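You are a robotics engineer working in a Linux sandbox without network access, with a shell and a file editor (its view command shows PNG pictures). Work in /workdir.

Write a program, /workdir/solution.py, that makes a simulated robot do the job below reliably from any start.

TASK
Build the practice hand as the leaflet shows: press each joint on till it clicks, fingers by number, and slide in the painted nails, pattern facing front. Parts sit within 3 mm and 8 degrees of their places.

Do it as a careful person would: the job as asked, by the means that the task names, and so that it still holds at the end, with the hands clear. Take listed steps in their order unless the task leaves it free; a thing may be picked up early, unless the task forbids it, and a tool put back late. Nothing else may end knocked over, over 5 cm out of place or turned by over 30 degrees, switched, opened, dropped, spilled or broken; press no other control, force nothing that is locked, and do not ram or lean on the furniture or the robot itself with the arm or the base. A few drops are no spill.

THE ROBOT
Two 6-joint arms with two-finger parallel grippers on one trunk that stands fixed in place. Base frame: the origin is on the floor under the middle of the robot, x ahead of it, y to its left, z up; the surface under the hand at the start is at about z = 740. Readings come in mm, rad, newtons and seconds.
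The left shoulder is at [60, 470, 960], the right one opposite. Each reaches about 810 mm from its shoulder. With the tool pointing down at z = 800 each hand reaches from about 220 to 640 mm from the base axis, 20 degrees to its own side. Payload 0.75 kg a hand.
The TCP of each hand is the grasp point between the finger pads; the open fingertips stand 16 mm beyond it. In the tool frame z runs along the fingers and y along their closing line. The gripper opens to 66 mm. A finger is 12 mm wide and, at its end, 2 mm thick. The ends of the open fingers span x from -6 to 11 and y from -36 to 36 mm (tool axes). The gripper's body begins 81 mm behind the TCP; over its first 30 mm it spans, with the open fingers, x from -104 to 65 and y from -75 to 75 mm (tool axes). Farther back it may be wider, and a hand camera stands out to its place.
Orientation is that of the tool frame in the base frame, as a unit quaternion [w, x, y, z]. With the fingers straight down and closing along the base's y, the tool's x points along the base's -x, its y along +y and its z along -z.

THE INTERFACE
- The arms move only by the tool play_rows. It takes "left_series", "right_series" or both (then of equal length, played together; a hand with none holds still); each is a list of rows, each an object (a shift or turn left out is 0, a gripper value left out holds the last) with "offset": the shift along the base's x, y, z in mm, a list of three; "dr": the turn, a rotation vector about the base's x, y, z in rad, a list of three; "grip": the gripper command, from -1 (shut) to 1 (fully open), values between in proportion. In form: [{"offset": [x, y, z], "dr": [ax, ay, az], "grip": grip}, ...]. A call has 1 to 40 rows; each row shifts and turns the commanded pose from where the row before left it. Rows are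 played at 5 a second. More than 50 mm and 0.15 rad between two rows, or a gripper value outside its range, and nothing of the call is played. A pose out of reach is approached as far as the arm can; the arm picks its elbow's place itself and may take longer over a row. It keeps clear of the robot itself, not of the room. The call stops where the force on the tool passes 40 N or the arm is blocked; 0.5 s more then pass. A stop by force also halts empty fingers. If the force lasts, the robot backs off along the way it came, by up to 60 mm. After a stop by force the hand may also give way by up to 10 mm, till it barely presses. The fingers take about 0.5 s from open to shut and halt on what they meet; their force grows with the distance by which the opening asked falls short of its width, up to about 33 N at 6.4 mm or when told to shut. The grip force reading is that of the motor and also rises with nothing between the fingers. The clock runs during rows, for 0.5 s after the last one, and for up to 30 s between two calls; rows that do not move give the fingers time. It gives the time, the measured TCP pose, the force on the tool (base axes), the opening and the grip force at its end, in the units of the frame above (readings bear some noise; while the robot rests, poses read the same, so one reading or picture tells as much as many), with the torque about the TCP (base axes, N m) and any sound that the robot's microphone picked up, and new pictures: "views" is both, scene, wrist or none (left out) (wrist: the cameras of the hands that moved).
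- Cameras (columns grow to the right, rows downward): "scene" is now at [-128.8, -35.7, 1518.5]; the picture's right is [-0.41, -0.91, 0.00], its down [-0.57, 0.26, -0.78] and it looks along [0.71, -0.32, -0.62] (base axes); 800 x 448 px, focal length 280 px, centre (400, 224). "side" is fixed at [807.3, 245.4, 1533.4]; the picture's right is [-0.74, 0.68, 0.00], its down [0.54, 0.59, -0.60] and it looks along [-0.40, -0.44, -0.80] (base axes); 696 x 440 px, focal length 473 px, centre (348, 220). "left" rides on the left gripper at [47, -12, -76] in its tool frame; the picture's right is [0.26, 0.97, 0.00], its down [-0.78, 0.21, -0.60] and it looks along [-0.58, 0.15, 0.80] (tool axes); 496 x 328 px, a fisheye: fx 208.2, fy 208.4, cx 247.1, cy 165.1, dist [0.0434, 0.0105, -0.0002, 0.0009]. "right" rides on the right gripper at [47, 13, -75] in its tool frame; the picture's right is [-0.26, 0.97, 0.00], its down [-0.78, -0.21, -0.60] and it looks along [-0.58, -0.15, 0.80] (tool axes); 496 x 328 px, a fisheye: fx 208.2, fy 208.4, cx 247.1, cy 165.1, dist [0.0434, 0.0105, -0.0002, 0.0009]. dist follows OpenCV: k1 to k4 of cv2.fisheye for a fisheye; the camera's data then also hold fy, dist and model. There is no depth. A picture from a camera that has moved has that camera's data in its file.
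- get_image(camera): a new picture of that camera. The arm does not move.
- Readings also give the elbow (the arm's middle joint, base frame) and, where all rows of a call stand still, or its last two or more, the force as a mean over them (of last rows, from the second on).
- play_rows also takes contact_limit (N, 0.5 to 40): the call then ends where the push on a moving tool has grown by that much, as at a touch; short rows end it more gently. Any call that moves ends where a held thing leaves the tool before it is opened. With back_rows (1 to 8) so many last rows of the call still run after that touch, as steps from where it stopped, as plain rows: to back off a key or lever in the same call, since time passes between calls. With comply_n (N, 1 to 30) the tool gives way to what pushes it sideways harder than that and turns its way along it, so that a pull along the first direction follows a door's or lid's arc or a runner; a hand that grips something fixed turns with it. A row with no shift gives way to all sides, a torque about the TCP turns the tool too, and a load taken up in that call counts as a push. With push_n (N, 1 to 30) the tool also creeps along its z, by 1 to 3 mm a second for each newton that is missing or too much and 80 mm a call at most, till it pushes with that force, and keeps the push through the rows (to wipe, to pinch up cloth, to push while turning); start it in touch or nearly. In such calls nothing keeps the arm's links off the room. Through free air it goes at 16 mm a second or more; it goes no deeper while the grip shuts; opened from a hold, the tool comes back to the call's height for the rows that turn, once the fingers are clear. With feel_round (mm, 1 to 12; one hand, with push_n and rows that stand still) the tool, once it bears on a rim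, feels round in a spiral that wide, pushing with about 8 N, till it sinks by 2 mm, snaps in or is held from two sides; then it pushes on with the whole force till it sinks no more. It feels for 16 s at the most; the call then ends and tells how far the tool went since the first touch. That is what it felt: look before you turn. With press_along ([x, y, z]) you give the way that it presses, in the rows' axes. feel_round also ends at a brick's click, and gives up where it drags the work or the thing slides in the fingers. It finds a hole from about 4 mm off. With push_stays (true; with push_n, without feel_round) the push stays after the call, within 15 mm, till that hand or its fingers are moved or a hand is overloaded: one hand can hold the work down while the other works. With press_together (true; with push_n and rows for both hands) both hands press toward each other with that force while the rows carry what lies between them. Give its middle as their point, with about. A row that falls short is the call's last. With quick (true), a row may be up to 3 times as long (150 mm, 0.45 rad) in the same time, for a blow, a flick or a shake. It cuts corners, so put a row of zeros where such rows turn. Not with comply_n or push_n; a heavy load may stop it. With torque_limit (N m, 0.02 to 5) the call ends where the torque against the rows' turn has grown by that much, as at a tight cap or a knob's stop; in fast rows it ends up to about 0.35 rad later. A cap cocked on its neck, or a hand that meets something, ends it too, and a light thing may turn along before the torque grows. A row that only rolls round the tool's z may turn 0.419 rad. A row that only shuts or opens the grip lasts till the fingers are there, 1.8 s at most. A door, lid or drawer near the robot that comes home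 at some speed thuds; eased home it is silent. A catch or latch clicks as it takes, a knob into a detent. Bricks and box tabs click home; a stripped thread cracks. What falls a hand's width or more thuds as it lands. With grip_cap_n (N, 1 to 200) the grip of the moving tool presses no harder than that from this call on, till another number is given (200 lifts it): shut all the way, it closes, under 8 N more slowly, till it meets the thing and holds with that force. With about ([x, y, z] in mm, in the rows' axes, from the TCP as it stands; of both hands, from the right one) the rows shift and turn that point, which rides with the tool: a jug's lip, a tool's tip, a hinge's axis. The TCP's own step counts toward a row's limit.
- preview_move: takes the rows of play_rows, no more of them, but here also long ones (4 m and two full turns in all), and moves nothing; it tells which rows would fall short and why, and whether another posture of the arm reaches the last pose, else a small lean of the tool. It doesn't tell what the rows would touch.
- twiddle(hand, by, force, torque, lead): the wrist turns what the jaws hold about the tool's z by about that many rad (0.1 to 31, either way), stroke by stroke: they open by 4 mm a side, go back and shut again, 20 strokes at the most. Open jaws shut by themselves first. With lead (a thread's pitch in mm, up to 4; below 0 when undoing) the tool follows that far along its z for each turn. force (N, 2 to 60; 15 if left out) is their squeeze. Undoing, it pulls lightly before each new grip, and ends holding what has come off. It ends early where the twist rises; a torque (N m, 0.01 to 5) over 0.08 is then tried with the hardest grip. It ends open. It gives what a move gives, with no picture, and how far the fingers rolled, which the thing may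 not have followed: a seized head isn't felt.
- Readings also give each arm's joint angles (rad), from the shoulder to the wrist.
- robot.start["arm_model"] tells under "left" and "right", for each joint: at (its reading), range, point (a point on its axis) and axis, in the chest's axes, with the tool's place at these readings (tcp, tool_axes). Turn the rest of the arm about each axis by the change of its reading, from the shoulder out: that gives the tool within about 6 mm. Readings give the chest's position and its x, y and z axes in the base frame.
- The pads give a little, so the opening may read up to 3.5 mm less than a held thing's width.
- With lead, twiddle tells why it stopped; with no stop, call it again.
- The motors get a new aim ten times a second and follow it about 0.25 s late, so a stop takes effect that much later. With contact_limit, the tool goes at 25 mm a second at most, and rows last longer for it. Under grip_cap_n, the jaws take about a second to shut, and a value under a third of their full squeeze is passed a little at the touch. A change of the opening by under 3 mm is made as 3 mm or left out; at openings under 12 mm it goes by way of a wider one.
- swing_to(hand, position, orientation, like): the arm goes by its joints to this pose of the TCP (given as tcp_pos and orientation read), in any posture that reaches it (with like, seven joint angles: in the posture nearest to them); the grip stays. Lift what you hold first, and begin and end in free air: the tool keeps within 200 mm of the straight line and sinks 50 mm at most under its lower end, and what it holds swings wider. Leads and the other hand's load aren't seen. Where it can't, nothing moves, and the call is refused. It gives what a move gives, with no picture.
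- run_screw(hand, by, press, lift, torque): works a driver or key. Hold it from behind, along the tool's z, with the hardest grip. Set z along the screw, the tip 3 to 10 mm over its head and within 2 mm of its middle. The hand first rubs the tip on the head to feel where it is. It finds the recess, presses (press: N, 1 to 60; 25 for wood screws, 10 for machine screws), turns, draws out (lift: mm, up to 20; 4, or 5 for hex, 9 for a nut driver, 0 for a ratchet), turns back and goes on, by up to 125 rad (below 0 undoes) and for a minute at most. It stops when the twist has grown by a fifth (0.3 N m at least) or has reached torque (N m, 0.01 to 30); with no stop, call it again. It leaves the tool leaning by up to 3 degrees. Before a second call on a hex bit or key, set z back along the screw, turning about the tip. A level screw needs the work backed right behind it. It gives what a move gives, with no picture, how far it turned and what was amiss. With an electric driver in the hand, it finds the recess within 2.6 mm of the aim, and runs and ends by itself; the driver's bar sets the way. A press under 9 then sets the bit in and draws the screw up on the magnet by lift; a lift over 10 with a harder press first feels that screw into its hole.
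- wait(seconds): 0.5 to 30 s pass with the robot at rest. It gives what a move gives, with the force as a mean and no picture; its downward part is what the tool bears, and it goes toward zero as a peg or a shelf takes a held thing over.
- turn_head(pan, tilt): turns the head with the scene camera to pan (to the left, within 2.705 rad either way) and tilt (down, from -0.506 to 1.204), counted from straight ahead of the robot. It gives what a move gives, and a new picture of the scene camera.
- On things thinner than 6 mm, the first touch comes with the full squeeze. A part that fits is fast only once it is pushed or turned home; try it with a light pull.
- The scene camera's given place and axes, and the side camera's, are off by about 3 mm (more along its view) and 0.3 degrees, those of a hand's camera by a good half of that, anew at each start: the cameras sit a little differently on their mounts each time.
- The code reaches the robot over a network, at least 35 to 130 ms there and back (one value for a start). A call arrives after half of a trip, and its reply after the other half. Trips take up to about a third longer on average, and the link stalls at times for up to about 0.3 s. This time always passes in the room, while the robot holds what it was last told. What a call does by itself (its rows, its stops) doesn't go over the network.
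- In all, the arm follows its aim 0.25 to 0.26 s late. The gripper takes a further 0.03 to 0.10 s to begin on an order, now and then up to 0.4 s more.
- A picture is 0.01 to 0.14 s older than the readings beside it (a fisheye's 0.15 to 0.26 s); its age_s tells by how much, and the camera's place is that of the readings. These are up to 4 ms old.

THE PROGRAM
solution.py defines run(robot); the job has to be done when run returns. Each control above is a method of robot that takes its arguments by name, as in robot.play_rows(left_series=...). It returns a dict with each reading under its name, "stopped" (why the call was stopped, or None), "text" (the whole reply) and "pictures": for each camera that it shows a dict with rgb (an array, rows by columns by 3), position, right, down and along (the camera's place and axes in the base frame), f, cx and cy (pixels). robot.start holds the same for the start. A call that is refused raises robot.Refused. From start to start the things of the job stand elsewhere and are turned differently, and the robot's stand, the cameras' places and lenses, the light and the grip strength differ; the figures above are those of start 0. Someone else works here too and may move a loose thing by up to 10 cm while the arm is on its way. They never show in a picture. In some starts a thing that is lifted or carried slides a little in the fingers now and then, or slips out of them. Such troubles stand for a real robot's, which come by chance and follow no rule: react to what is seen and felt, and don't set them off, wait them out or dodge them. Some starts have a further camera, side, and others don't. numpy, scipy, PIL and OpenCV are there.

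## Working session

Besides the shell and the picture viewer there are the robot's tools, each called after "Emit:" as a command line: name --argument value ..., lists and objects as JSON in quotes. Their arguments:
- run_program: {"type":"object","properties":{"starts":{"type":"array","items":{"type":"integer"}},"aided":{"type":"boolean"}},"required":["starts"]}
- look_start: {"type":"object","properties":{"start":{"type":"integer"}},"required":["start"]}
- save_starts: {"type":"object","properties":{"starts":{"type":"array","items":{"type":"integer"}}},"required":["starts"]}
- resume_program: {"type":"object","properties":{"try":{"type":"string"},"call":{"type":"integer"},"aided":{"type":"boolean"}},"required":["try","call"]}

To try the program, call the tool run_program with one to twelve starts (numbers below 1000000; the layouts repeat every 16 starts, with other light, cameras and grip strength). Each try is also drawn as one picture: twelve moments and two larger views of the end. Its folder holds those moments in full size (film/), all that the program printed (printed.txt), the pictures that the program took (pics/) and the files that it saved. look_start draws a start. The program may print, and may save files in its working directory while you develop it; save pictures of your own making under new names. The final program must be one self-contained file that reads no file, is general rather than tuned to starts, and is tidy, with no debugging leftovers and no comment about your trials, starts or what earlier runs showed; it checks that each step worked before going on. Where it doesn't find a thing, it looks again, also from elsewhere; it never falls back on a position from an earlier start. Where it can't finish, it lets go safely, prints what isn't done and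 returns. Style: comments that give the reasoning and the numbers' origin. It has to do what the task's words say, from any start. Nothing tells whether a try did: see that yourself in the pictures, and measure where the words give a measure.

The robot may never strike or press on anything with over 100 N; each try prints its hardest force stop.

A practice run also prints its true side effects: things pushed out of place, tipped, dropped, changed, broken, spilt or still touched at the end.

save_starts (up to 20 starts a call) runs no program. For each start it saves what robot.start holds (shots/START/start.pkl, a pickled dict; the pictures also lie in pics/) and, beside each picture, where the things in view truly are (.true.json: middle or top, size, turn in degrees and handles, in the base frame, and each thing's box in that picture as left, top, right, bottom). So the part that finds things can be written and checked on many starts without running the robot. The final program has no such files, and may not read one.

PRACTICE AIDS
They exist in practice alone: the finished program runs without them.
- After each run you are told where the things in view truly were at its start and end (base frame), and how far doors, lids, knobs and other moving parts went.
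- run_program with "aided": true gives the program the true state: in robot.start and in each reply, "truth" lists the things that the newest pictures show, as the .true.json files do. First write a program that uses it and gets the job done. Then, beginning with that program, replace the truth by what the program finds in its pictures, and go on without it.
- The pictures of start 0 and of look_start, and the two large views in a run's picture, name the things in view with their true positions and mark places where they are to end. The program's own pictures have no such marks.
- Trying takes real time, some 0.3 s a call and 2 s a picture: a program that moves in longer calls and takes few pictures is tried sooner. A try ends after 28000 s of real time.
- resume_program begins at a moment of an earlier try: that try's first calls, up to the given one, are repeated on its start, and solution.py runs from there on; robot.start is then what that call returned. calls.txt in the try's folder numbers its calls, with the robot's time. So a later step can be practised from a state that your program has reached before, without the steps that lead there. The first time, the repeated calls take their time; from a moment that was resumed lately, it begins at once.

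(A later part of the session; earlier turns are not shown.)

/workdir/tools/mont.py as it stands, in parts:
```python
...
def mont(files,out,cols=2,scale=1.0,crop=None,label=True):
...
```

```bash
cd /workdir && cat src/h_bench.py src/i_hands.py; cat dev/survey0.py dev/rig.py dev/t17.py
```

```text
# ---------------------------------------------------------------- what is on the bench

def note(*things):    # DEV
    print(' ', *[t if isinstance(t, str) else np.round(np.array(t) * ([1, 1, 1, 57.3, 57.3, 57.3] if np.size(t) == 6 else 1), 1) for t in things])    # DEV


def describe(M):    # DEV
    z = M[:3, 2]    # DEV
    return 'az%d t%d%s%s' % (np.degrees(np.arctan2(z[1], z[0])), np.degrees(np.arccos(np.clip(-z[2], -1, 1))) + .5, 'H' if M[2, 0] > 0.05 else '', 's' if abs(M[2, 1]) > .1 else '')    # DEV


FOUND = 0.55    # a thing is where it is thought to be if this share of its outline lies on edges


class Bench:
    """The arms, the kit and what else stands near it, as far as they have been seen."""

    def __init__(self, robot):
        self.robot = robot
        self.arms = [Arm(robot, hand) for hand in SIDE]
        self.board = Frame(np.eye(4), None, board_shapes())
        self.stand = Frame(np.eye(4), self.board, stand_shapes())
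        self.parts = []
        self.missing = [Part('cuff'), Part('palm')] + [part for n in COLOUR for part in (
            Part('finger', n), Part('tip'), Part('nail', n))]
        self.clutter = TABLE + 110    # till it has been seen, the table is taken to be as high as the palm
        self.board_found = False
        self.lay_floor()

    def lay_floor(self):
        """The heights of everything but the kit."""
        places = Relief.places()
        floor = np.maximum(ground(self.board, places), np.ravel(self.clutter))
        floor[places[:, X] < 175] = 893          # the robot's own platform
        floor[np.abs(places[:, Y]) > 590] = 1500    # the hands stay within the robot's width
        if self.board_found:
            # The leaflet leans back somewhere behind the board; there is room there only about the parts that were found.
            aside, behind, _ = apply(inv(self.board.pose), np.c_[places, floor]).T
            foot = 150.
            for x, y, _ in (apply(inv(self.board.pose), part.middle()) for part in self.parts):
                foot = np.maximum(foot, y + 24 - 0.15 * np.abs(aside - x))
            floor = np.maximum(floor, TABLE + 2.5 * (behind - foot))
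        self.floor = floor.reshape(Relief.SIZE)

    def held(self, arm):
        return next((part for part in self.parts if part.parent is arm.tool), None)

    def loose(self):
        return [part for part in self.parts if part.parent is None]

    def assembly(self):
        """The stand and what is fast on it; cuff and nails have too much play to tell its pose."""
        return [self.stand] + [part for part in self.parts if part.fixed and part.kind not in ('cuff', 'nail')]

    def landmarks(self):
        return [self.board] + self.assembly()

    def other(self, arm):
        return self.arms[arm is self.arms[0]]

    def lose(self, part):
        part.attach(None)
        part.fixed = False
        self.parts.remove(part)
        self.missing.append(part)

    def relief(self, without=(), arm=None):
        """All there is but for some parts, and one of the arms if it is given."""
        bodies = [body for body in [self.board, self.stand] + self.parts if body not in without and self.board_found]
        return Relief(self.floor, [apply(body.world(), body.cloud(1.2)) for body in bodies]
                      + ([arm_cloud(arm)] if arm else []))

    def view(self, arm):
        return View(arm.picture(), arm.camera, [self.board, self.stand] + self.parts + arm.jaws + self.other(arm).jaws)

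    def sight(self, view):
        return Sight(view, [self.board, self.stand], [jaw for arm in self.arms for jaw in arm.jaws])

    def fit_tool(self, arm, view, stand_within):
        known = len(arm.sightings)
        if known:
            free = {arm.tool: spread(6, 2) if known < 6 else spread(1.5, 0.5), self.stand: sliding(stand_within)}
            return Fit([view], self.landmarks(), free, *(((8, 5, 3, 2), 16) if known < 6 else ((6, 4, 3, 2), 0)))
        # Before its first picture the wrist may be some 4 degrees off, more than one fit can find.
        fits = []
        for roll, spin in ((0, 0), (1, 0), (-1, 0), (0, 1), (0, -1), (1, -1), (-1, 1)):
            arm.tool.pose = arm.pose_at(arm.q + [0, 0, 0, 0.07 * roll, 0, 0.07 * spin])
            fits.append((Fit([view], self.landmarks(), {arm.tool: spread(12, 4)}, (10, 6, 4, 2), 30), arm.tool.pose))
            if fits[-1][0].share() > 0.8:
                break
        fit, arm.tool.pose = max(fits, key=lambda pair: pair[0].hits.sum())
        return fit

    def follow_stand(self, view):
        """Looks for a stand that has slid farther than a fit reaches; tells if it was found."""
        before, found = self.stand.pose, []
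        for x, y in sorted(zip(*grid(*[np.arange(-100, 101, 25)] * 2)), key=lambda offset: norm(offset)):
            self.stand.pose = before @ shift(x, y)
            fit = Fit([view], self.assembly(), {self.stand: sliding(15)}, (8, 5, 3, 2), 20)
            if fit.share() > FOUND and fit.hits.sum() > 40:
                found.append((fit.merit(), self.stand.pose))
                if fit.share() > 0.7:
                    break
        self.stand.pose = max(found, key=lambda pair: pair[0])[1] if found else before
        return bool(found)

    def look(self, arm, stand_within=0.5):
        """Takes a picture and fits the tool's pose to it, and that of the stand, which may have slid."""
        view, tool, stand = self.view(arm), arm.tool.pose, self.stand.pose
        fit = self.fit_tool(arm, view, stand_within)
        if len(arm.sightings) >= 6 and fit.hits[1:].sum() < 0.4 * fit.tried[1:].sum() - 15:
            arm.tool.pose, self.stand.pose = tool, stand
            note('stand?', fit.hits, fit.tried)    # DEV
            fit = self.fit_tool(arm, view, 3 if self.follow_stand(view) else stand_within)
        self.seen(arm, view, fit, tool)    # DEV
        if fit.share() > 0.5:
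            arm.learn(fit.information(arm.tool))
        else:
            arm.tool.pose = tool
        return view

    def locate(self, views, part, prior, search=0, guesses=()):
        """Fits a part to views, also from other guesses of its pose; it stays as it was unless it is found."""
        before, fits = part.pose, []
        for pose in [before, *guesses]:
            part.pose = pose
            fit = Fit(views, [part], {part: prior(pose)}, (6, 4, 3, 2), search)
            # Another guess has to be clearly better.
            fits.append((fit.merit() + (0 if fits else 8 + 0.15 * fit.tried.sum()), fit, part.pose))
        _, fit, pose = max(fits, key=lambda entry: entry[0])
        found = fit.share() >= FOUND
        part.pose = pose    # DEV
        self.located(views, part, fits, fit, before)    # DEV
        part.pose = pose if found else before
        return found

    def locate_resting(self, views, part):
        guesses = [part.pose @ some for some in part.lookalikes()] if part.round else ()
        return self.locate(views, part, lambda pose: leeway(pose, 2, 5), 12, guesses)

    def locate_load(self, views, part, doubt=False):
        """Fits how the part lies in the jaws; it may have slid along them or swung between them."""
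        guesses = [part.pose @ some for some in part.lookalikes()] if doubt and part.round else ()
        if self.locate(views, part, lambda pose: spread((1.5, 0.5, 1.5), (4, 5, 4), pose), 0, guesses):
            return True
        pads = shift(PAD_MIDDLE, 0, 8)
        guesses = [pads @ turn(Y, swing) @ inv(pads) @ part.pose for swing in rad([-45, -30, -15, 15, 30, 45])]
        return self.locate(views, part, lambda pose: spread((5, 0.5, 5), (4, 10, 4), pose), 24, guesses)

    def check_loose(self, view):
        """Gives up the loose parts whose colour is missing where they should be in plain view."""
        sight = self.sight(view)
        for part in self.loose():
            if part.kind != 'nail':
                points = apply(part.world(), part.solids[0].cloud(8) * 0.6 + 0.4 * part.solids[0].middle)
                hues, _, weight = sight.sample(points)
                owner = view.cast(unit(apply(inv(view.frame.world()), points)))[2]
                plain = (weight > 0.6) & (owner == view.bodies.index(part))
                if plain.mean() > 0.6 and shows(hues[plain], part.paint).mean() < 0.15:
                    note('gone', part.name, part.middle())    # DEV
                    self.lose(part)

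    def seen(self, *a): pass    # DEV
    def located(self, *a): pass    # DEV


# ---------------------------------------------------------------- taking, putting down and pressing on

PARKED = np.array([0., -0.55, 2.1, 0., 1.4, 0.])    # folded, straight ahead of the shoulder
LOOKING_HEIGHT = 35.


def aimed(arm, point, distance, azimuth, tilt, roll=0):
    """Poses of the tool in which its camera has a point in the part of the picture that is free of the jaws."""
    sight = unit(np.array([-0.3, -0.12 * SIDE[arm.hand], 0.95]))
    return shift(*point) @ leaning(azimuth, tilt, roll) @ shift(*-(arm.mount[:3, 3] + np.multiply.outer(distance, sight)).T)


class Hands(Bench):
    """What the hands do with one part."""

    def travel(self, arm, pose, at_least=0.):
        """Goes to over a pose; the other arm first gets out of the way."""
        self.park(self.other(arm))
        self.go(arm, pose, at_least)

    def park(self, arm):
        if np.abs(arm.q - PARKED).max() > 0.2:
            self.go(arm, arm.pose_at(PARKED))

    def go(self, arm, pose, at_least=0.):
        held = self.held(arm)
        load = apply(held.pose, held.cloud(4)) if held else np.zeros((0, 3))
        path = way_to(arm, pose, self.relief(held, self.other(arm)), load, at_least)
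        if path and not arm.follow(path):
            raise Trouble('the %s hand was stopped on its way' % arm.hand)

    def pick(self, part, arm, grasp):
        width = grasp['width'][0]
        self.travel(arm, part.world() @ grasp['pose'][0], LOOKING_HEIGHT)
        if arm.width < OPEN - 5:
            arm.grip(OPEN)
        if not self.locate([self.look(arm)], part, spread((2, 2, 0.7), (3, 3, 5), part.world()), 12):
            raise Trouble('the %s is not where it was' % part.name)
        goal = part.world() @ grasp['pose'][0]
        arm.glide(shift(z=14) @ goal, opening=width + JAW_ROOM)
        arm.lower((0, 0, 0), goal[:3, 3], 1.5, (0.45, 0.6, 1))
        arm.grip(0)
        note('gripped', arm.width, step_between(goal, arm.tool.pose), arm.force)
        if abs(arm.width - width) > 4:
            raise Trouble('the jaws missed the %s' % part.name)
        part.attach(arm.tool)
        # The jaws bring the part to their middle.
        pad = apply(grasp['pose'][0], (0, 0, 0))
        part.pose = shift(y=-apply(part.pose, pad)[Y]) @ part.pose
        arm.glide(shift(z=20) @ arm.tool.pose)

    def locate_load(self, views, part):
        """Fits how the part lies in the jaws; it may have slid along them or swung between them."""
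        return (self.locate(views, part, spread((1.5, 0.5, 1.5), (4, 5, 4), part.pose), 0)
                or self.locate(views, part, spread((5, 0.5, 5), (4, 15, 4), part.pose), 24))

    def watch(self, arm, point):
        """Brings the other hand's camera to where it sees a point at right angles to this one's."""
        watcher = self.other(arm)
        azimuth, tilt, distance = grid(np.arange(-90, 91, 15), (22, 35, 48, 60), (140, 160, 185, 220))
        tools = aimed(watcher, point, distance, azimuth, tilt)
        sights = unit(point - apply_each(tools, watcher.mount[:3, 3]))
        left = spare(watcher.joints_for(tools))
        costs = (np.where(left > 0, distance / 60, np.inf) + 2 * np.abs(sights[:, Z])
                 + 4 * (sights @ unit(point - arm.camera.world()[:3, 3])) ** 2)
        relief = self.relief(None, arm)
        jaws, body = hand_points(OPEN)
        for k in np.argsort(costs)[:np.isfinite(costs).sum()]:
            if relief.gaps(tools[k:k + 1], np.vstack([jaws, body]), [22])[0, 0] > 14:
                note('watch', describe(tools[k]), distance[k])
                self.go(watcher, tools[k])
                if watcher.width < OPEN - 5:
                    watcher.grip(OPEN)
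                return watcher
        raise Trouble('no place to watch from')

    def look_at_joint(self, arm, part, parent):
        """Fits the held part and what it goes onto to the pictures of both hands."""
        watcher = self.other(arm)
        views = [self.look(watcher, 2), self.view(arm)]
        before = part.world()
        if not self.locate_load(views, part):
            raise Trouble('the %s is not in the jaws as it was' % part.name)
        free = {arm.tool: spread(1, 0.3), watcher.tool: spread(0.7, 0.25), self.stand: sliding(0.5),
                part: spread((1.5, 0.5, 1.5), (4, 5, 4), part.pose)}
        if parent is not self.stand:
            free[parent] = spread(0.2, 0.4)
        fit = Fit(views, self.landmarks() + [part], free, (6, 4, 3, 2))
        arm.believe()
        self.seen(arm, views, fit, arm.tool.pose)

    def put_down(self, part, arm, place):
        self.travel(arm, place @ inv(part.pose), 20)
        self.locate_load([self.look(arm)], part)
        goal = place @ inv(part.pose)
        arm.glide(shift(z=12) @ goal)
        arm.lower((0, 0, 0), goal[:3, 3] - 0.5 * UP, 5, (0.6, 1))
        note('put', step_between(place, part.world()), arm.force)
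        self.release(part, arm, None)
        part.pose = place

    def mount(self, part, parent, seat, entry):
        relief = self.relief(part)
        plan = Plan(self.arms, part, parent.world() @ seat, self.rests(part, relief), relief)
        for _ in range(4):
            cost, arm, grasp = plan.first_grasp()
            note(part.name, arm.hand, cost, describe(part.world() @ grasp['pose'][0]), grasp['pose'][0][:3, 3])
            self.pick(part, arm, grasp)
            place = plan.destination(arm, grasp)
            if place is plan.seat:
                break
            self.put_down(part, arm, place)
        clicked = self.press(part, arm, parent, seat, entry)
        self.release(part, arm, parent)
        note('clicked', clicked, untwist(inv(seat) @ part.pose))
        part.pose = seat
        view = self.look(self.other(arm), 3)
        self.locate([view], part, spread(2, 3), 0)
        part.fixed = True
        if clicked:
            part.pose = seat
        return clicked

    def rests(self, part, relief):
        spots = [(x, y) for x in (345, 390) for y in (40, -60, -160, -260)
                 if relief.gaps(shift(x, y, 741)[None], np.zeros((1, 3)), [20])[0, 0] > 0]
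        return np.array([shift(x, y, 740) @ turn(Z, a) @ m for x, y in spots for a in rad(AROUND) for m in part.rests()])

    def align(self, part, arm, parent, seat, entry):
        """Brings the held part to just over where it starts to slide on; entry is how far it slides."""
        def hover():
            return parent.world() @ seat @ shift(z=entry + 16)

        self.travel(arm, hover() @ inv(part.pose))
        arm.glide(hover() @ inv(part.pose))
        self.watch(arm, apply(hover(), (0, 0, -10)))
        for k in range(3):
            if k:
                arm.glide(hover() @ inv(part.pose))
            self.look_at_joint(arm, part, parent)
            miss = step_between(part.world(), hover())
            note('miss', miss)
            if norm(miss[:3]) < 5 and norm(miss[3:]) < rad(2):
                break
        arm.lower(part.pose[:3, 3], apply(parent.world() @ seat, (0, 0, entry + 5)))
        self.look_at_joint(arm, part, parent)
        note('check', step_between(parent.world() @ seat, part.world()))

    def press(self, part, arm, parent, seat, entry):
        def height():
            return apply(inv(parent.world() @ seat), arm.at(foot))

        self.align(part, arm, parent, seat, entry)
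        foot = part.pose[:3, 3]
        arm.clicked = False
        pads = apply(part.pose, (0, 0, apply(inv(part.pose), (PAD_MIDDLE, 0, 8))[Z]))
        arm.brace()
        arm.nudge(apply(parent.world() @ seat, (0, 0, entry - 3)) - arm.at(foot), foot)
        note('entered', height(), arm.force)
        while 4 < height()[Z] < entry - 1:
            was = height()[Z]
            arm.nudge(-min(was - 1, 12) * UP, foot)
            note('slid', height(), arm.force)
            if was - height()[Z] < 2:
                break
        # The push has to point into the stand's foot, or the stand tips over its rim.
        middle = self.stand.world()[:3, 3]
        outward = (arm.at(pads) - middle) * [1, 1, 0]
        way = unit(middle + outward * min(1, 40 / (norm(outward) + 1e-9)) - arm.at(pads))
        for force in range(3, 5 if part.kind in ('cuff', 'nail') else 34, 3):
            if arm.clicked or not arm.bear(pads, force * way):
                break
            note('bear', force, height(), arm.force, step_between(parent.world() @ seat, part.world())[3:] * 57.3)
        arm.ease(pads)
        note('eased', height(), arm.force)
        return arm.clicked or part.kind in ('cuff', 'nail')

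    def release(self, part, arm, parent):
        part.attach(parent)
        arm.grip(arm.width + JAW_ROOM + 3)
        arm.glide(shift(z=25) @ arm.tool.pose)
from rig import *
TOUR={'right':((120,-25,0,5,0),(70,-15,30,25,0),(250,-90,-45,-10,0),(200,0,70,20,0),(210,105,-10,5,0),(150,15,0,25,0),(290,0,-70,10,0),(150,-25,0,0,150),(10,-45,0,28,0)),
      'left':((-110,-25,0,8,0),(-70,-15,20,25,0),(-150,-25,-55,10,0),(-110,-25,60,25,0),(-50,15,-10,33,0),(-130,-60,0,5,140),(0,-15,20,38,0))}
def find_board(view,board,stand):
    pitch=5.;x,y=grid(np.arange(150,1000,pitch),np.arange(-750,750,pitch))
    pixels=view.pixels(np.c_[x,y,748+0*x]).astype(np.float32).reshape(170,300,2)
    light=np.log(10+cv2.remap(view.image.mean(2),pixels,None,cv2.INTER_LINEAR,borderMode=cv2.BORDER_REPLICATE))
    u,v=grid(*[np.arange(-70,71)*pitch]*2);best=(-np.inf,)
    for yaw in rad(np.arange(-130,-49,2.5)):
        along,across,_=apply(turn(Z,-yaw),np.c_[u,v,0*u]).T
        sides=[(along-300,abs(across)<105),(-along-300,abs(across)<105),(across-105,abs(along)<300),(-across-105,abs(along)<300),(np.hypot(u,v)-58,True)]
        score=0
        for d,span in sides:
            kernel=sum(sign*band/band.sum() for sign in (1,-1) for band in [span&(abs(d-8*sign)<8)])
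            score=score+np.minimum(cv2.filter2D(light,-1,kernel.reshape(141,141)),.3).ravel()
        score[(abs(x-500)>200)|(abs(y)>300)]=0;k=score.argmax()
        best=max(best,(score.max(),x[k],y[k],yaw))
    board.pose=shift(best[1],best[2],748)@turn(Z,best[3])
    fit=Fit([view],[board,stand],{board:spread((10,10,.02),(.02,.02,3))},(4,3,2));return best[0],fit
def vantage(w,arm,point,azimuth,tilt,roll=0,distance=230):
    ahead=np.degrees(np.arctan2(*(point-shoulder(arm.hand))[1::-1]))
    aside,steeper,farther=grid(np.arange(-30,31,15),np.arange(-20,41,5),(0,-30,40))
    tools=aimed(arm,point,distance+farther,ahead+SIDE[arm.hand]*azimuth+aside,tilt+steeper,SIDE[arm.hand]*roll)
    costs=np.abs(aside)/15+np.abs(steeper)/7+np.abs(farther)/25+w.relief(w.held(arm)).cost(shift(z=-10)@tools,OPEN,True)
    costs[spare(arm.joints_for(tools))<0.1]=np.inf
    return tools[costs.argmin()] if np.isfinite(costs.min()) else None
def run(robot):
    robot=Spy(robot);w=Rig(robot);w.save=False;w.seen=lambda arm,view,fit,before:S.append('%d/%d'%(fit.hits.sum(),fit.tried.sum()))
    S=[];PL=Relief.places();f=np.full(len(PL),850.);f[PL[:,0]<175]=893;f[np.abs(PL[:,1])>590]=1500;w.floor=f.reshape(Relief.SIZE)
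    for a in w.arms: w.park(a)
    pic=robot.get_image(camera='scene')['pictures']['scene'];v=View(pic,Frame(camera_pose(pic)),[w.board,w.stand])
    sc,fit=find_board(v,w.board,w.stand);print('board %.2f %.2f'%(sc,fit.share()),untwist(w.board.pose)*[1,1,1,57.3,57.3,57.3])
    loc=apply(inv(w.board.pose),np.c_[PL,0*PL[:,0]]);f=np.maximum(f,740+2*(loc[:,1]-150));w.floor=f.reshape(Relief.SIZE)
    V=[(pic,v.frame.pose,[],1)]
    for arm in w.arms:
        for x,y,az,t,roll in TOUR[arm.hand]:
            M=vantage(w,arm,apply(w.board.pose,(x,y,0)),az,t,roll)
            if M is None: S.append('-');continue
            w.travel(arm,M);n=len(arm.sightings);q0=arm.errors.copy();v=w.look(arm,3)
            V.append((arm.reply['pictures'][arm.hand],arm.camera.world(),[j.world() for j in arm.jaws],(q0!=arm.errors).any()))
    print(' '.join(S),w.stand.pose[:2,3])
    pickle.dump((w.board.pose,w.stand.pose,V),open('survey.pkl','wb'));del w.seen;w.dump('cal')
from dbg import *
from t17 import true_parts,floor_map
import sol
class Rig(Hands):
    k=0;save=True;loud=False
    def seen(s,arm,view,fit,before):
        s.k+=arm is not None
        V=view if isinstance(view,list) else [view]
        pickle.dump([(np.uint8(v.image),v.focal,v.centre,v.fisheye,v.frame.world(),[(getattr(b,'name','board' if b is s.board else 'stand' if b is s.stand else 'jaw%d'%(1 if b.solids[0].middle[1]>0 else -1)),b.world(),b in fit.bodies or b in s.landmarks()) for b in v.bodies]) for v in V],open('vw%03d.pkl'%s.k,'wb'))
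        if s.loud or (arm is None and fit.share()<.7): note('look %d %s'%(s.k,arm.hand) if arm else '   locate',' '.join('%s %d/%d(%.1f)'%(getattr(b,'name','fix').replace(' ',''),h,t,w) for b,h,t,w in zip(fit.bodies,fit.hits,fit.tried,fit.swelling) if t),step_between(before,arm.tool.pose) if arm else untwist(before))
        if s.save: cv2.imwrite('ov%03d.png'%s.k,np.hstack([draw(v,list(dict.fromkeys(s.landmarks()+fit.bodies))) for v in (view if isinstance(view,list) else [view])]))
    def from_truth(s,st):
        s.board.pose=shift(543,-98 if st%16==0 else -48,748)@turn(Z,rad(-90));s.parts=true_parts(st)
        if st==4: s.parts.append(Part('tip',0,shift(511,-362,750)@turn(Z,rad(59))@turn(X,rad(90))@shift(z=-18)))
        s.floor=floor_map(s.board.pose,max(170,max(p.middle()[0] for p in s.parts)-543+25))
    def tour(s,arm):
        T={'right':((520,-150,260,10,5,0),(530,-120,240,60,25,0),(540,-250,220,-20,15,0),(520,-200,230,100,25,0),(560,-200,220,30,35,0),(500,-260,230,20,10,-120),(530,-60,230,30,40,0),(520,-220,220,60,10,100)),
           'left':((520,60,260,-10,5,0),(530,20,260,-60,25,0),(540,100,240,20,15,0),(520,60,250,-100,25,0),(560,0,240,-30,35,0),(520,100,250,-20,10,120),(530,-60,250,-45,50,0),(520,80,240,-60,10,-100))}
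        for x,y,dist,az,tilt,roll in T[arm.hand]:
            M=aimed(arm,(x,y,750),dist,az,tilt,roll)
            if spare(arm.joints_for(M))<0: print('LIMIT',x,y);continue
            s.travel(arm,M);s.look(arm)
        print(arm.errors/TOLERANCES)
    def dump(s,name='state'):
        r=s.robot;s.call=r.n
        for a in s.arms+[s]: a.robot=None
        pickle.dump(s,open(name+'.pkl','wb'));print('saved',name,'at call',r.n)
        for a in s.arms+[s]: a.robot=r
        pickle.dump(r.log,open('log.pkl','wb'))
    def get(s,kind,n=0):
        return [p for p in s.parts if p.kind==kind and p.number==n]
    def truth(s,arm=None):
        r=s.robot.get_image(camera='scene')
        return r.get('truth')
def resume(robot,path):
    robot=Spy(robot);s=pickle.load(open('/workdir/runs/'+path,'rb'));robot.n=s.call
    for a in s.arms+[s]: a.robot=robot
    return s
KIND={'cuff':'cuff','palm':'palm','fingertip':'tip','finger':'finger','thumb':'finger','nail':'nail'}
def true_pose(t):
    return shift(*t['centre'])@turn(Z,rad(t['yaw']))@turn(X,rad(t['tilt']))@shift(15.6 if 'palm' in t['name'] else 0,0,-t['size'][2]/2)
def all_truth(w):
    T=[]
    for c in ('scene','side'):
        try: T+=w.robot.get_image(camera=c).get('truth') or []
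        except w.robot.Refused: pass
    return list({(t['name'],tuple(t['centre'])):t for t in T}.values())
def refind(w,part):
    T=[t for t in all_truth(w) if KIND.get(t['name'].split()[-1])==part.kind and abs(t['size'][2]-part.length)<2.5]
    T=[t for t in T if all(norm(p.middle()-t['centre'])>8 for p in w.parts if p is not part)]
    t=min(T,key=lambda t:norm(part.middle()-t['centre']));part.parent=None;part.pose=true_pose(t);print('refound',t['centre'],t['yaw'],t['tilt'])
def show_truth(w,*names):
    for t in all_truth(w):
        if any(n in t['name'] for n in names) and (t['centre'][2]>772 or 'stand' in t['name'] or 'cuff' in t['name']) and abs(t['centre'][1]+48)<90: print('  T',t['name'],t['centre'],t['yaw'],t['tilt'],t['foot_top_z'])
def mount(w,part,*a):
    for _ in range(2):
        try: return w.mount(part,*a)
        except Trouble as e:
            print('TROUBLE',e)
            if 'not where' not in str(e): raise
            w.go(w.arms[0],w.arms[0].pose_at(PARKED));w.go(w.arms[1],w.arms[1].pose_at(PARKED));refind(w,part)

def refresh(w):
    for p in w.parts:
        q=Part(p.kind,p.number,p.pose);p.grasps,p.shapes,p.solids,p.clouds,p.length=q.grasps,q.shapes,q.solids,{},q.length
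    for b,f in ((w.board,board_shapes),(w.stand,stand_shapes)):
        q=Frame(b.pose,None,f());b.shapes,b.solids,b.clouds=q.shapes,q.solids,{}
def zoom(v,point,bodies=None,half=30,scale=8):
    u=v.pixels(np.array([point]))[0];return draw(v,bodies,scale,(u[0]-half,u[1]-half,u[0]+half,u[1]+half),2.)
from dbg import *
class Fake:
    def __init__(s,st): s.start=pickle.load(open(f'/workdir/shots/{st}/start.pkl','rb'))
def true_parts(st):
    P=[];N={53:2,57:4,44:5,62:3,37:1};col={-158:4,-198:3,-238:1,-278:5,-318:2}
    for t in truth_of(st):
        k=t['name'].split()[-1];c=t['centre'];L=t['size'][2]
        kind={'cuff':'cuff','palm':'palm','fingertip':'tip','finger':'finger','thumb':'finger','nail':'nail'}.get(k)
        if not kind: continue
        n=N[int(L)] if kind=='finger' else col[int(c[1])+(50 if st%16==0 else 0)] if kind=='nail' else 0
        M=shift(*c)@turn(Z,rad(t['yaw']))@turn(X,rad(t['tilt']))@shift(15.6 if kind=='palm' else 0,0,-L/2)
        P.append(Part(kind,n));P[-1].pose=M
    return P
PL=Relief.places()
def floor_map(B,far):
    loc=apply(inv(B),np.c_[PL,0*PL[:,0]]);f=np.where((np.abs(loc[:,0])<300)&(np.abs(loc[:,1])<105),748.,740.)
    f=np.maximum(f,740+2*(loc[:,1]-far));f[PL[:,0]<175]=893;f[(PL[:,0]>555)&(PL[:,1]<-405)]=np.maximum(810,f[(PL[:,0]>555)&(PL[:,1]<-405)]);f[PL[:,1]<-590]=1500
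    return f.reshape(Relief.SIZE)
CL={}
def cloud(b):
    k=getattr(b,'name',id(b))
    if k not in CL: CL[k]=np.vstack([s.cloud(1.2) for s in b.solids if s.radius<250])
    return apply(b.world(),CL[k])
def seats(B):
    cuff=B@shift(z=16.4);palm=cuff@shift(z=22);S=[('cuff',0,cuff),('palm',0,palm)]
    S+=[('finger',n,palm@shift(*PALM_SEAT[n])) for n in range(1,6)]
    S+=[('tip',0,palm@shift(*PALM_SEAT[n])@shift(z=FINGER_LENGTH[n])) for n in range(1,6)]
    S+=[('nail',n,palm@shift(*PALM_SEAT[n])@shift(0,-3.2,FINGER_LENGTH[n]+11)) for n in range(1,6)]
    return S
def desc(M):
    z=M[:3,2];return 'az%d t%d%s%s'%(np.degrees(np.arctan2(z[1],z[0])),np.degrees(np.arccos(-z[2]))+.5,'H' if M[2,0]>0.05 else '','s' if abs(M[2,1])>.1 else '')
if __name__=='__main__':
  for st in map(int,sys.argv[1:]):
    r=Fake(st);arms=[Arm(r,h) for h in SIDE];B=shift(543,-98 if st==0 else -48,748)@turn(Z,rad(-90))
    board=Frame(B,None,board_shapes());stand=Frame(B,None,stand_shapes());P=true_parts(st);CL.clear()
    far=max(170,max(p.middle()[0] for p in P)-543+25);floor=floor_map(B,far);print('== start',st,len(P))
    for kind,n,seat in seats(B):
        C=[p for p in P if p.kind==kind and p.number==n and not p.fixed]
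        if not C:
            p=Part(kind,n,seat);p.fixed=True;P.append(p);continue
        p=min(C,key=lambda p:p.middle()[0]);t=time.time();txt=''
        rel=Relief(floor,[cloud(b) for b in [board,stand]+P if b is not p])
        spots=[(x,y) for x in(345,390) for y in(40,-60,-160,-260) if rel.gaps(shift(x,y,741)[None],np.zeros((1,3)),[20])[0,0]>0]
        rests=np.array([shift(x,y,740)@turn(Z,a)@m for x,y in spots for a in rad(np.arange(0,360,15)) for m in p.rests()]) if kind!='nail' else np.array([B@shift(*c)@turn(Z,a) for c in RACK_SLOTS for a in (0,np.pi)])
        plan=Plan(arms,p,seat,rests,rel);c0=p.middle()
        for hop in range(4):
            c,arm,G=plan.first_grasp();g=G['pose'][0]
            if not np.isfinite(c): txt+=' NONE';break
            d=plan.destination(arm,G);txt+=' | %.1f %s %s > %s'%(c,arm.hand[0]+('*%d'%G['width'][0] if G['loose'][0] else ''),desc(p.pose@g),desc(d@g));p.pose=d
            if d is seat: break
            txt+=' @%d,%d'%tuple(p.middle()[:2])
        p.pose=seat;p.fixed=True
        if st==4 or (kind!='nail' and txt.count('|')>2) or 'NONE' in txt: print(p.name,c0[:2].round(),txt,'%.1fs'%(time.time()-t))
```

```bash
cd /workdir && cat dev/dbg.py dev/build.py dev/ed.py dev/t24.py dev/sv.py; ls dev/*nail* 2>/dev/null; ls -t runs | head -20; ls runs/036_start2; cat solution.py; ls /workdir; grep -l "nail" -r --include=*.py . | head -20
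```

```text
import sys,pickle,time,json,os,glob
sys.path.insert(0,'/workdir/dev');sys.path.insert(0,'/workdir/tools')
from sol import *
import sol
from mont import mont
np.set_printoptions(precision=2,suppress=True,linewidth=220)
class Spy:
    def __init__(s,robot): s._r=robot;s.start=robot.start;s.Refused=robot.Refused;s.n=0;s.log=[];s.truth=None;s.t=0
    def __getattr__(s,k):
        if k.startswith('__'): raise AttributeError(k)
        def f(**kw):
            t=time.time();r=getattr(s._r,k)(**kw);s.n+=1;s.t+=time.time()-t
            ex=[l for l in r['text'].split('\n') if l and not l.startswith(('left_','right_','time_s','chest','head','left joints','right joints','truth','stops so far'))]
            ex=[l[:110] for l in ex if not l.startswith('pictures')]
            if ex or r.get('stopped'): print(f'   [{s.n}] TEXT',ex)
            if r.get('truth'): s.truth=r['truth']
            s.log.append((s.n,k,kw,{a:b for a,b in r.items() if a!='pictures'}));return r
        return f
def draw(view,bodies,scale=2,box=None,gap=3.):
    im=cv2.resize((255*(view.image[:,:,::-1]/255)**.8).astype(np.uint8),None,fx=scale,fy=scale,interpolation=cv2.INTER_CUBIC)
    S=view.outline(bodies,gap) if bodies else None
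    if S:
        off,w=view.find_edges(S,2)
        for u,o,ww in zip(S['pixel'],off,w):
            col=(0,255,0) if abs(o)<.6 and ww>0 else (0,0,255) if ww>0 else (255,100,0)
            cv2.circle(im,tuple(np.round(((u+.5)*scale-.5)*4).astype(int)),3 if scale<4 else 5,col,-1,cv2.LINE_AA,2)
    if box is not None:
        p=int(200*scale);im=np.pad(im,((p,p),(p,p),(0,0)));b=[int(x*scale)+p for x in box];im=im[b[1]:b[3],b[0]:b[2]]
    return np.ascontiguousarray(im[::-1,::-1]) if view.fisheye is not None else im
def truth_of(start):
    th={}
    for f in glob.glob(f'/workdir/shots/{start%16}/pics/*.true.json'):
        for t in json.load(open(f))['things']: th[(t['name'],tuple(t['centre']))]=t
    return list(th.values())
def pic_file(path):
    p=json.load(open(path[:-4]+'.json'));p={k:(np.array(v) if isinstance(v,list) else v) for k,v in p.items()};p['rgb']=cv2.imread(path)[:,:,::-1].copy();return p
import glob,sys
def source(): return ''.join(open(f).read() for f in sorted(glob.glob('/workdir/src/[a-z]_*.py')))
if __name__=='__main__':
    open('/workdir/dev/sol.py','w').write(source())
def edit(p,*pairs):
    p='/workdir/'+p;s=open(p).read()
    for a,b in zip(pairs[::2],pairs[1::2]):
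        assert a in s,a
        s=s.replace(a,b)
    open(p,'w').write(s)
from sv import *
def kit():
    return [Part('cuff',0,np.eye(4)),Part('palm',0,np.eye(4))]+[Part('finger',n,np.eye(4)) for n in COLOUR]+[Part('tip',0,np.eye(4)) for n in COLOUR]
for path in sys.argv[1:]:
    st=int(path.split('start')[1]);t0=time.time()
    board,stand,V=load_survey(f'/workdir/runs/{path}/survey.pkl');P=true_in(board,st)
    stand.pose=np.eye(4)
    for v in V[1:]: Fit([v],[board,stand],{v.frame:spread(3,1)},(4,3,2))
    S=[Sight(v,[board,stand],v.bodies[2:]) for v in V]
    order=nails_in_rack(S[1:],board);known=[Part('nail',n,board.pose@shift(*c)) for n,c in zip(order,RACK_SLOTS)];print('==',st,order,'%.1f'%(time.time()-t0))
    def told(s,spot,J):
        part,pose=J[0][3],J[0][2];c=apply(pose,(0,0,part.trunk/2));q=min(P,key=lambda q:norm(q.middle()-c));e=untwist(inv(q.pose)@pose)
        print(', '.join('%s %d %.2f r%d'%(p.name,m,sh,np.degrees(np.arctan2(M[2,0],M[2,1]))) for m,sh,M,p in J[:3]),len(J),'|',q.name,(c-q.middle()).round(1),np.degrees(e[3:]).round(),'WRONG' if q.name!=part.name or norm(e[3:])>.3 or norm(c-q.middle())>4 else '')
    Search.told=told;K=kit();c=board.pose[:2,3]
    for paint,W in (('green',K[:1]),('skin',K[1:2]),('skin',K[2:])):
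        known+=Search(S[1:],board,known,paint,c-(230,420),c+(230,340)).find(W);print('%.1fs'%(time.time()-t0))
    C=clutter(S,board,known);print(len(known),'%.1fs'%(time.time()-t0))
    R=Relief(np.maximum(C,ground(board,Relief.places()).reshape(Relief.SIZE)),[apply(b.world(),b.cloud(1.2)) for b in known+[board,stand]])
    cv2.imwrite(f'/workdir/v/c{st}.png',cv2.applyColorMap(np.uint8(np.clip((R.tops[0]-740)*2,0,255)),cv2.COLORMAP_TURBO)[::-1,::-1])
from t17 import *
def load_survey(path):
    B,S,V=pickle.load(open(path,'rb'));board=Frame(B,None,board_shapes());stand=Frame(S,board,stand_shapes());W=[]
    for pic,cam,jaws,ok in V:
        v=View(pic,Frame(cam),[board,stand]+[Frame(j,None,jaw_shapes(s)) for j,s in zip(jaws,(1,-1))]);W.append(v)
    return board,stand,W
def true_in(board,st):
    P=true_parts(st);T=board.pose@inv(shift(543,-98 if st%16==0 else -48,748)@turn(Z,rad(-90)))
    for p in P: p.pose=T@p.pose
    return P
036_start6
036_start2
036_start7
036_start14
035_start4
034_start4
033_start4
032_start4
031_start4
030_start4
029_start4
028_start4
027_start4
026_start4
025_start4
024_start4
023_start4
022_start4
021_start4
020_start4
cal.pkl
calls.txt
film
film.png
log.pkl
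pics
printed.txt
solution.py
survey.pkl
import sys; sys.path.insert(0,'/workdir/dev')
from survey0 import run
dev
pics
runs
shots
solution.py
src
start0
tools
v
./src/i_hands.py
./src/b_shapes.py
./src/g_finding.py
./src/f_parts.py
./src/h_bench.py
./dev/t1.py
./dev/sol.py
./dev/rig.py
./dev/t3.py
./dev/t2.py
./dev/ba2.py
./dev/ba.py
./dev/t24.py
./dev/t19.py
./dev/src_v1/i_hands.py
./dev/src_v1/b_shapes.py
./dev/src_v1/g_finding.py
./dev/src_v1/f_parts.py
./dev/shapes.py
./dev/t18.py
```

View /workdir/start0/pics/000_scene.png

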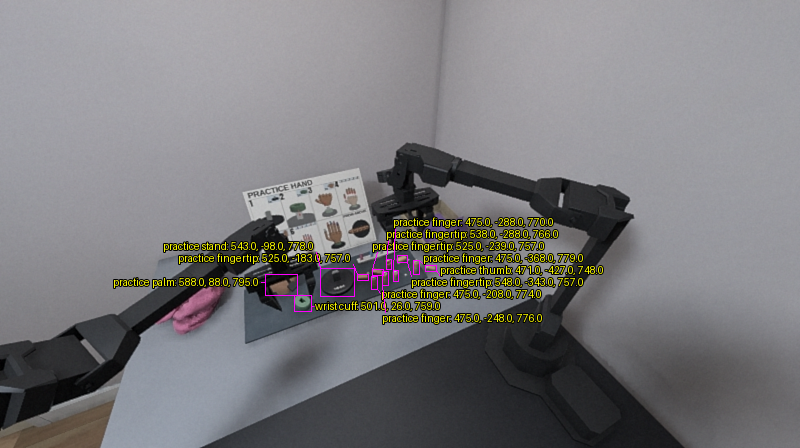

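```bash
cd /workdir && for r in 033 034 035; do echo "== $r"; cat runs/${r}_start4/solution.py; echo "--"; head -c 3000 runs/${r}_start4/printed.txt; done; ls v | head -80
```

```text
== 033
import sys; sys.path.insert(0,'/workdir/dev')
from rig import *
def run(robot):
    w=resume(robot,'028_start4/f1.pkl');R,L=w.arms;refresh(w)
    f4=w.get('finger',4)[0];f4.pose=shift(*PALM_SEAT[4])@turn(Z,rad(3))
    p=min(w.get('tip'),key=lambda p:norm(p.middle()[:2]-(538,-238)))
    ok=mount(w,p,f4,shift(z=FINGER_LENGTH[4]),9.5);show_truth(w,'stand','finger');w.dump('t4')
    I=[];n=w.get('nail',2)[0]
    for body,pt,views in ((p,(0,-3,24),((100,0,-12),(100,15,10),(100,20,30),(100,90,0),(100,45,30))),(n,(0,0,25),((105,0,40),(105,90,40),(105,0,0),(110,0,-25),(110,45,30)))):
        P=apply(body.world(),pt)
        for d,az,t in views:
            M=aimed(R,P,d,az,t)
            if spare(R.joints_for(M))<0 or not np.isfinite(w.relief().cost(M[None],OPEN)[0]): print('skip',d,az,t);continue
            w.travel(R,M);R.grip(OPEN);R.glide(M);v=w.look(R,2);w.locate([v],body,spread(1,2),0);I.append(zoom(v,P,None,32 if body is p else 48,12 if body is p else 8)[::2,::2])
    mont(I,'/workdir/v/a.png',4);w.dump('t4b')
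--
  tip right 0.0 az74 t30 [-0.5  0.1 20.1]
  gripped 16.8 [ 0.9  0.3 -0.5  0.  -0.   0.3] [-3.1 -1.6  2.8]
  watch az-59 t48 185
  miss [ 0.6  1.1  3.   0.7 -0.4 -0.6]
  check [-0.1 -0.3 14.5 -0.7 -0.3  1.9]
  entered [-0.5  0.4 12.8] [5.4 2.7 5.8]
  bear 3 [-0.1 -0.1 12.6] [-4.6 -1.6  1.7] [-0.3 -0.6  1.5]
  bear 6 [-0.1 -0.1 12.4] [-2.  -0.4  6.2] [-0.3 -0.5  1.9]
  bear 9 [ 0.2 -0.2 11.6] [-3.  -2.3  8.6] [-0.3 -0.5  1.9]
  bear 12 [-0.1 -0.  11.1] [ 2.2  2.  12.5] [-0.2 -0.3  1.9]
  bear 15 [ 0.2 -0.1 10.3] [ 5.4  2.5 17.5] [-0.2 -0.5  1.7]
  bear 18 [ 0.1 -0.2 10. ] [ 1.5  1.  18.1] [-0.  -0.2  1.7]
   [265] TEXT ['heard: snap']
  bear 21 [ 0.1 -0.5  1. ] [ 5.4  3.2 17.9] [-0.2  0.   1.4]
  eased [ 0.2 -0.4  1.2] [-0.8  0.7  0.5]
  clicked 1 [ 0.2 -0.4  1.2  0.1 -0.5  1.8]
   [270] TEXT ['taken']
   [271] TEXT ['taken']
  T practice fingertip [536.0, -68.0, 940.0] -89.0 0 [922.0, 958.0]
  T practice finger [536.0, -68.0, 902.0] -86.0 0 [873.0, 930.0]
  T practice stand [536.0, -55.0, 778.0] -91.0 0 [748.0, 808.0]
saved t4 at call 271
skip 100 0 -12
skip 100 15 10
skip 100 90 0
skip 105 0 40
skip 110 0 -25
saved t4b at call 292
== 034
import sys; sys.path.insert(0,'/workdir/dev')
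from rig import *
def run(robot):
    w=resume(robot,'033_start4/t4b.pkl');R,L=w.arms;refresh(w)
    tip=[p for p in w.get('tip') if p.fixed][0];n=w.get('nail',4)[0];seat=shift(0,-4.1,14)
    rel=w.relief(n);plan=Plan(w.arms,n,tip.world()@seat,np.array([n.world()]),rel)
    cost,arm,g=plan.first_grasp();note(arm.hand,cost,describe(n.world()@g['pose'][0]),g['width'])
    w.loud=True
    w.pick(n,arm,g);w.loud=False
    v=w.look(arm);w.locate_load([v],n);note('in hand',untwist(n.pose@g['pose'][0]))
    w.dump('n0')
    w.align(n,arm,tip,seat@shift(y=-1.5),10);w.dump('n1')
    show_truth(w,'nail','fingertip');note('model',n.middle(),tip.middle())
    V=[w.view(arm),w.view(w.other(arm))];P=apply(tip.world(),(0,-4,32))
    mont([zoom(v,apply(n.world(),(0,0,19)),[n],60,6)]+[zoom(v,P,[n,tip],45,8) for v in V],'/workdir/v/a.png',3,.7)
--
  right 0.7 az90 t45 [2.]
  look 55 right fix 96/108(0.1) fix 59/70(-0.3) palm 6/8(0.0) finger1 7/8(-0.0) [ 1.3 -0.6  0.4 -0.   0.4  0.1]
     locate nail4 29/30(0.1) [ 0.4  0.4 -0.   0.5  0.4  3.5]
  gripped 0.8 [-0.2  1.   1.7  0.3 -0.4  0.5] [-8.3 -3.   1.6]
  in hand [ 1.5 -0.3  0.3 -2.5  0.4 -1.8]
saved n0 at call 301
  watch az-29 t60 160
     locate nail4 38/68(-0.0) [ 1.5 -0.1  1.5  0.5  0.   1.1]
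  miss [-2.5  1.3 -5.4  1.   1.2  0. ]
     locate nail4 46/66(0.0) [ 1.  -0.1  1.  -0.3 -2.  -0.1]
  miss [ 0.3  0.8  0.6  3.4 -0.6  0.4]
     locate nail4 44/66(0.1) [ 0.4 -0.  -0.3  0.3  0.5  0.5]
  miss [ 0.1 -0.5 -1.5 -0.3  0.4 -0.8]
     locate nail4 38/63(0.0) [ 1.1 -0.1  1.4 -0.3 -1.7 -0. ]
  check [ 0.4 -1.9 16.7 -1.8 -0.7  0.9]
saved n1 at call 319
   [320] TEXT ['taken']
   [321] TEXT ['taken']
  T painted nail [531.0, -70.0, 972.0] -89.0 1 [952.0, 991.0]
  T practice fingertip [536.0, -68.0, 940.0] -89.0 0 [922.0, 958.0]
  model [528.8 -69.3 971.5] [534.2 -67.6 939.5]
== 035
import sys; sys.path.insert(0,'/workdir/dev')
from rig import *
def run(robot):
    w=resume(robot,'034_start4/n1.pkl');R,L=w.arms;refresh(w);arm=R
    tip=[p for p in w.get('tip') if p.fixed][0];n=w.get('nail',4)[0];seat=shift(0,-4.1,14)
    w.look_at_joint(arm,n,tip);foot=n.pose[:3,3]
    def height(): return apply(inv(tip.world()@seat),arm.at(foot))
    note('at',height())
    for goal in (14.5,13,11.5,9,5,1,-2,-5,-8):
        arm.nudge(apply(tip.world()@seat,(0,0,goal))-arm.at(foot),foot);note('to',goal,height(),arm.force)
        if goal in (11.5,1): 
            w.look_at_joint(arm,n,tip);foot=n.pose[:3,3];note('seen',height())
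    show_truth(w,'nail','fingertip')
    V=[w.view(arm),w.view(w.other(arm))];P=apply(tip.world(),(0,-4,32))
    I=[zoom(v,P,[n,tip],45,8) for v in V]
    w.release(n,arm,tip);show_truth(w,'nail','fingertip');n.pose=seat
    V=[w.view(arm),w.look(w.other(arm))];w.locate(V,n,spread(3,4),0);note(untwist(n.pose))
    mont(I+[zoom(v,P,[n,tip],45,8) for v in V],'/workdir/v/a.png',4,.5);w.dump('n2')
--
     locate nail4 35/57(0.1) [ 0.   0.2 -0.2  0.4  0.7 -0.4]
  at [ 1.4 -0.7 16.6]
  to 14.5 [ 0.2  0.  15.3] [6.5 1.6 0.2]
  to 13 [-0.2  0.  12.7] [3.7 1.7 1.9]
  to 11.5 [-0.1 -0.6 11. ] [-0.1  1.5  2.4]
  seen [ 0.7 -0.8 11.4]
  to 9 [-0.3 -0.3  9.4] [-6.2 -4.  -0.7]
  to 5 [-0.1  0.   6.7] [1.2 0.4 2.6]
  to 1 [-0.2  0.2  2.1] [-0.1  2.1  3.1]
  seen [-0.2  0.2  1.7]
  to -2 [-0.8  0.4  0.9] [0.2 0.  3.7]
  to -5 [-2.   1.  -0.3] [3.  1.5 8.3]
  to -8 [-2.1  1.1 -0.7] [ 4.7  3.4 11.1]
   [335] TEXT ['taken']
   [336] TEXT ['taken']
  T painted nail [532.0, -67.0, 955.0] -89.0 3 [936.0, 974.0]
  T practice fingertip [536.0, -68.0, 939.0] -90.0 0 [921.0, 958.0]
   [341] TEXT ['taken']
   [342] TEXT ['taken']
  T painted nail [532.0, -69.0, 955.0] -87.0 5 [935.0, 974.0]
  T practice fingertip [537.0, -68.0, 940.0] -89.0 1 [921.0, 958.0]
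  [-0.2 -3.4 13.8  4.2  0.7  3.5]
saved n2 at call 344
a.png
b.png
c.png
c2.png
c6.png
c7.png
d.png
```

```bash
cd /workdir && ls runs/036_start2/pics | head -40; ls pics | head; cat runs/036_start2/calls.txt | head -20; cat tools/mont.py; cat shots/4/pics/000_side.true.json | head -c 1500
```

```text
000_left.json
000_left.png
000_right.json
000_right.png
000_scene.json
000_scene.png
000_side.json
000_side.png
004_scene.json
004_scene.png
006_right.json
006_right.png
009_right.json
009_right.png
011_right.json
011_right.png
015_right.json
015_right.png
017_right.json
017_right.png
020_right.json
020_right.png
023_right.json
023_right.png
025_right.json
025_right.png
028_right.json
028_right.png
032_left.json
032_left.png
034_left.json
034_left.png
037_left.json
037_left.png
040_left.json
040_left.png
043_left.json
043_left.png
046_left.json
046_left.png
1 2.8 s play_rows
2 6.4 s play_rows
3 6.5 s get_image
4 10.6 s play_rows
5 11.4 s play_rows
6 14.2 s play_rows
7 15.0 s play_rows
8 19.1 s play_rows
9 19.9 s play_rows
10 25.1 s play_rows
11 25.9 s play_rows
12 29.8 s play_rows
13 30.6 s play_rows
14 33.2 s play_rows
15 34.0 s play_rows
16 37.9 s play_rows
17 38.8 s play_rows
18 42.0 s play_rows
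19 42.9 s play_rows
20 49.0 s play_rows
import sys,cv2,numpy as np
def mont(files,out,cols=2,scale=1.0,crop=None,label=True):
    ims=[]
    for f in files:
        im=cv2.imread(f) if isinstance(f,str) else f
        if crop: im=im[crop[1]:crop[3],crop[0]:crop[2]]
        im=cv2.resize(im,None,fx=scale,fy=scale,interpolation=cv2.INTER_CUBIC)
        if label and isinstance(f,str): cv2.putText(im,f[-28:],(2,12),0,0.4,(0,255,255),1)
        ims.append(im)
    h=max(i.shape[0] for i in ims);w=max(i.shape[1] for i in ims)
    rows=(len(ims)+cols-1)//cols
    M=np.zeros((rows*h,cols*w,3),np.uint8)
    for k,i in enumerate(ims): M[k//cols*h:k//cols*h+i.shape[0],k%cols*w:k%cols*w+i.shape[1]]=i
    cv2.imwrite(out,M)
if __name__=='__main__':
    import argparse
    p=argparse.ArgumentParser();p.add_argument('out');p.add_argument('files',nargs='+');p.add_argument('-c',type=int,default=2);p.add_argument('-s',type=float,default=1);p.add_argument('--crop',type=int,nargs=4)
    a=p.parse_args();mont(a.files,a.out,a.c,a.s,a.crop)
{"time_s": 0.0, "things": [{"name": "wrist cuff", "centre": [499.0, 63.0, 759.0], "size": [57.0, 42.0, 22.0], "yaw": 16.0, "tilt": 0, "foot_top_z": [748.0, 770.0], "box": [333, 284, 367, 319]}, {"name": "painted nail", "centre": [605.0, -238.0, 769.0], "size": [12.0, 2.0, 38.0], "yaw": -90.0, "tilt": 0, "foot_top_z": [750.0, 788.0]}, {"name": "painted nail", "centre": [605.0, -318.0, 769.0], "size": [12.0, 2.0, 38.0], "yaw": -90.0, "tilt": 0, "foot_top_z": [750.0, 788.0]}, {"name": "painted nail", "centre": [605.0, -198.0, 769.0], "size": [12.0, 2.0, 38.0], "yaw": -90.0, "tilt": 0, "foot_top_z": [750.0, 788.0]}, {"name": "painted nail", "centre": [605.0, -158.0, 769.0], "size": [12.0, 2.0, 38.0], "yaw": -90.0, "tilt": 0, "foot_top_z": [750.0, 788.0]}, {"name":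 "painted nail", "centre": [605.0, -278.0, 769.0], "size": [12.0, 2.0, 38.0], "yaw": -90.0, "tilt": 0, "foot_top_z": [750.0, 788.0]}, {"name": "practice palm", "centre": [588.0, 138.0, 795.0], "size": [135.0, 37.0, 94.0], "yaw": -90.0, "tilt": 0, "foot_top_z": [748.0, 842.0], "box": [290, 303, 337, 400]}, {"name": "practice thumb", "centre": [377.0, -273.0, 748.0], "size": [18.0, 17.0, 37.0], "yaw": -173.0, "tilt": 91, "foot_top_z": [739.0, 757.0], "box": [331, 135, 345, 151]}, {"name": "practice fingertip", "centre": [538.0, -158.0, 766.0], "size": [19.0, 17.0, 36.0], "yaw": -90.0, "tilt": 0, "foot_top_z": [748.0, 784.0], "box": [275, 197, 286, 216]}, {"name": "practice finger", "centre": [475.0, -158.0, 774.0], "size":
```

```bash
cd /workdir && python tools/mont.py v/a.png runs/036_start2/pics/004_scene.png -c 1 -s 5 --crop 230 150 420 310 && python - <<'E'
import cv2,glob
F=sorted(glob.glob('/workdir/runs/036_start2/pics/0*_right.png'))[1:]+sorted(glob.glob('/workdir/runs/036_start2/pics/0*_left.png'))[1:]
import sys;sys.path.insert(0,'/workdir/tools')
from mont import mont
mont([cv2.imread(f)[::-1,::-1] for f in F],'/workdir/v/b.png',4,.9)
E
```

```text
(no output)
```

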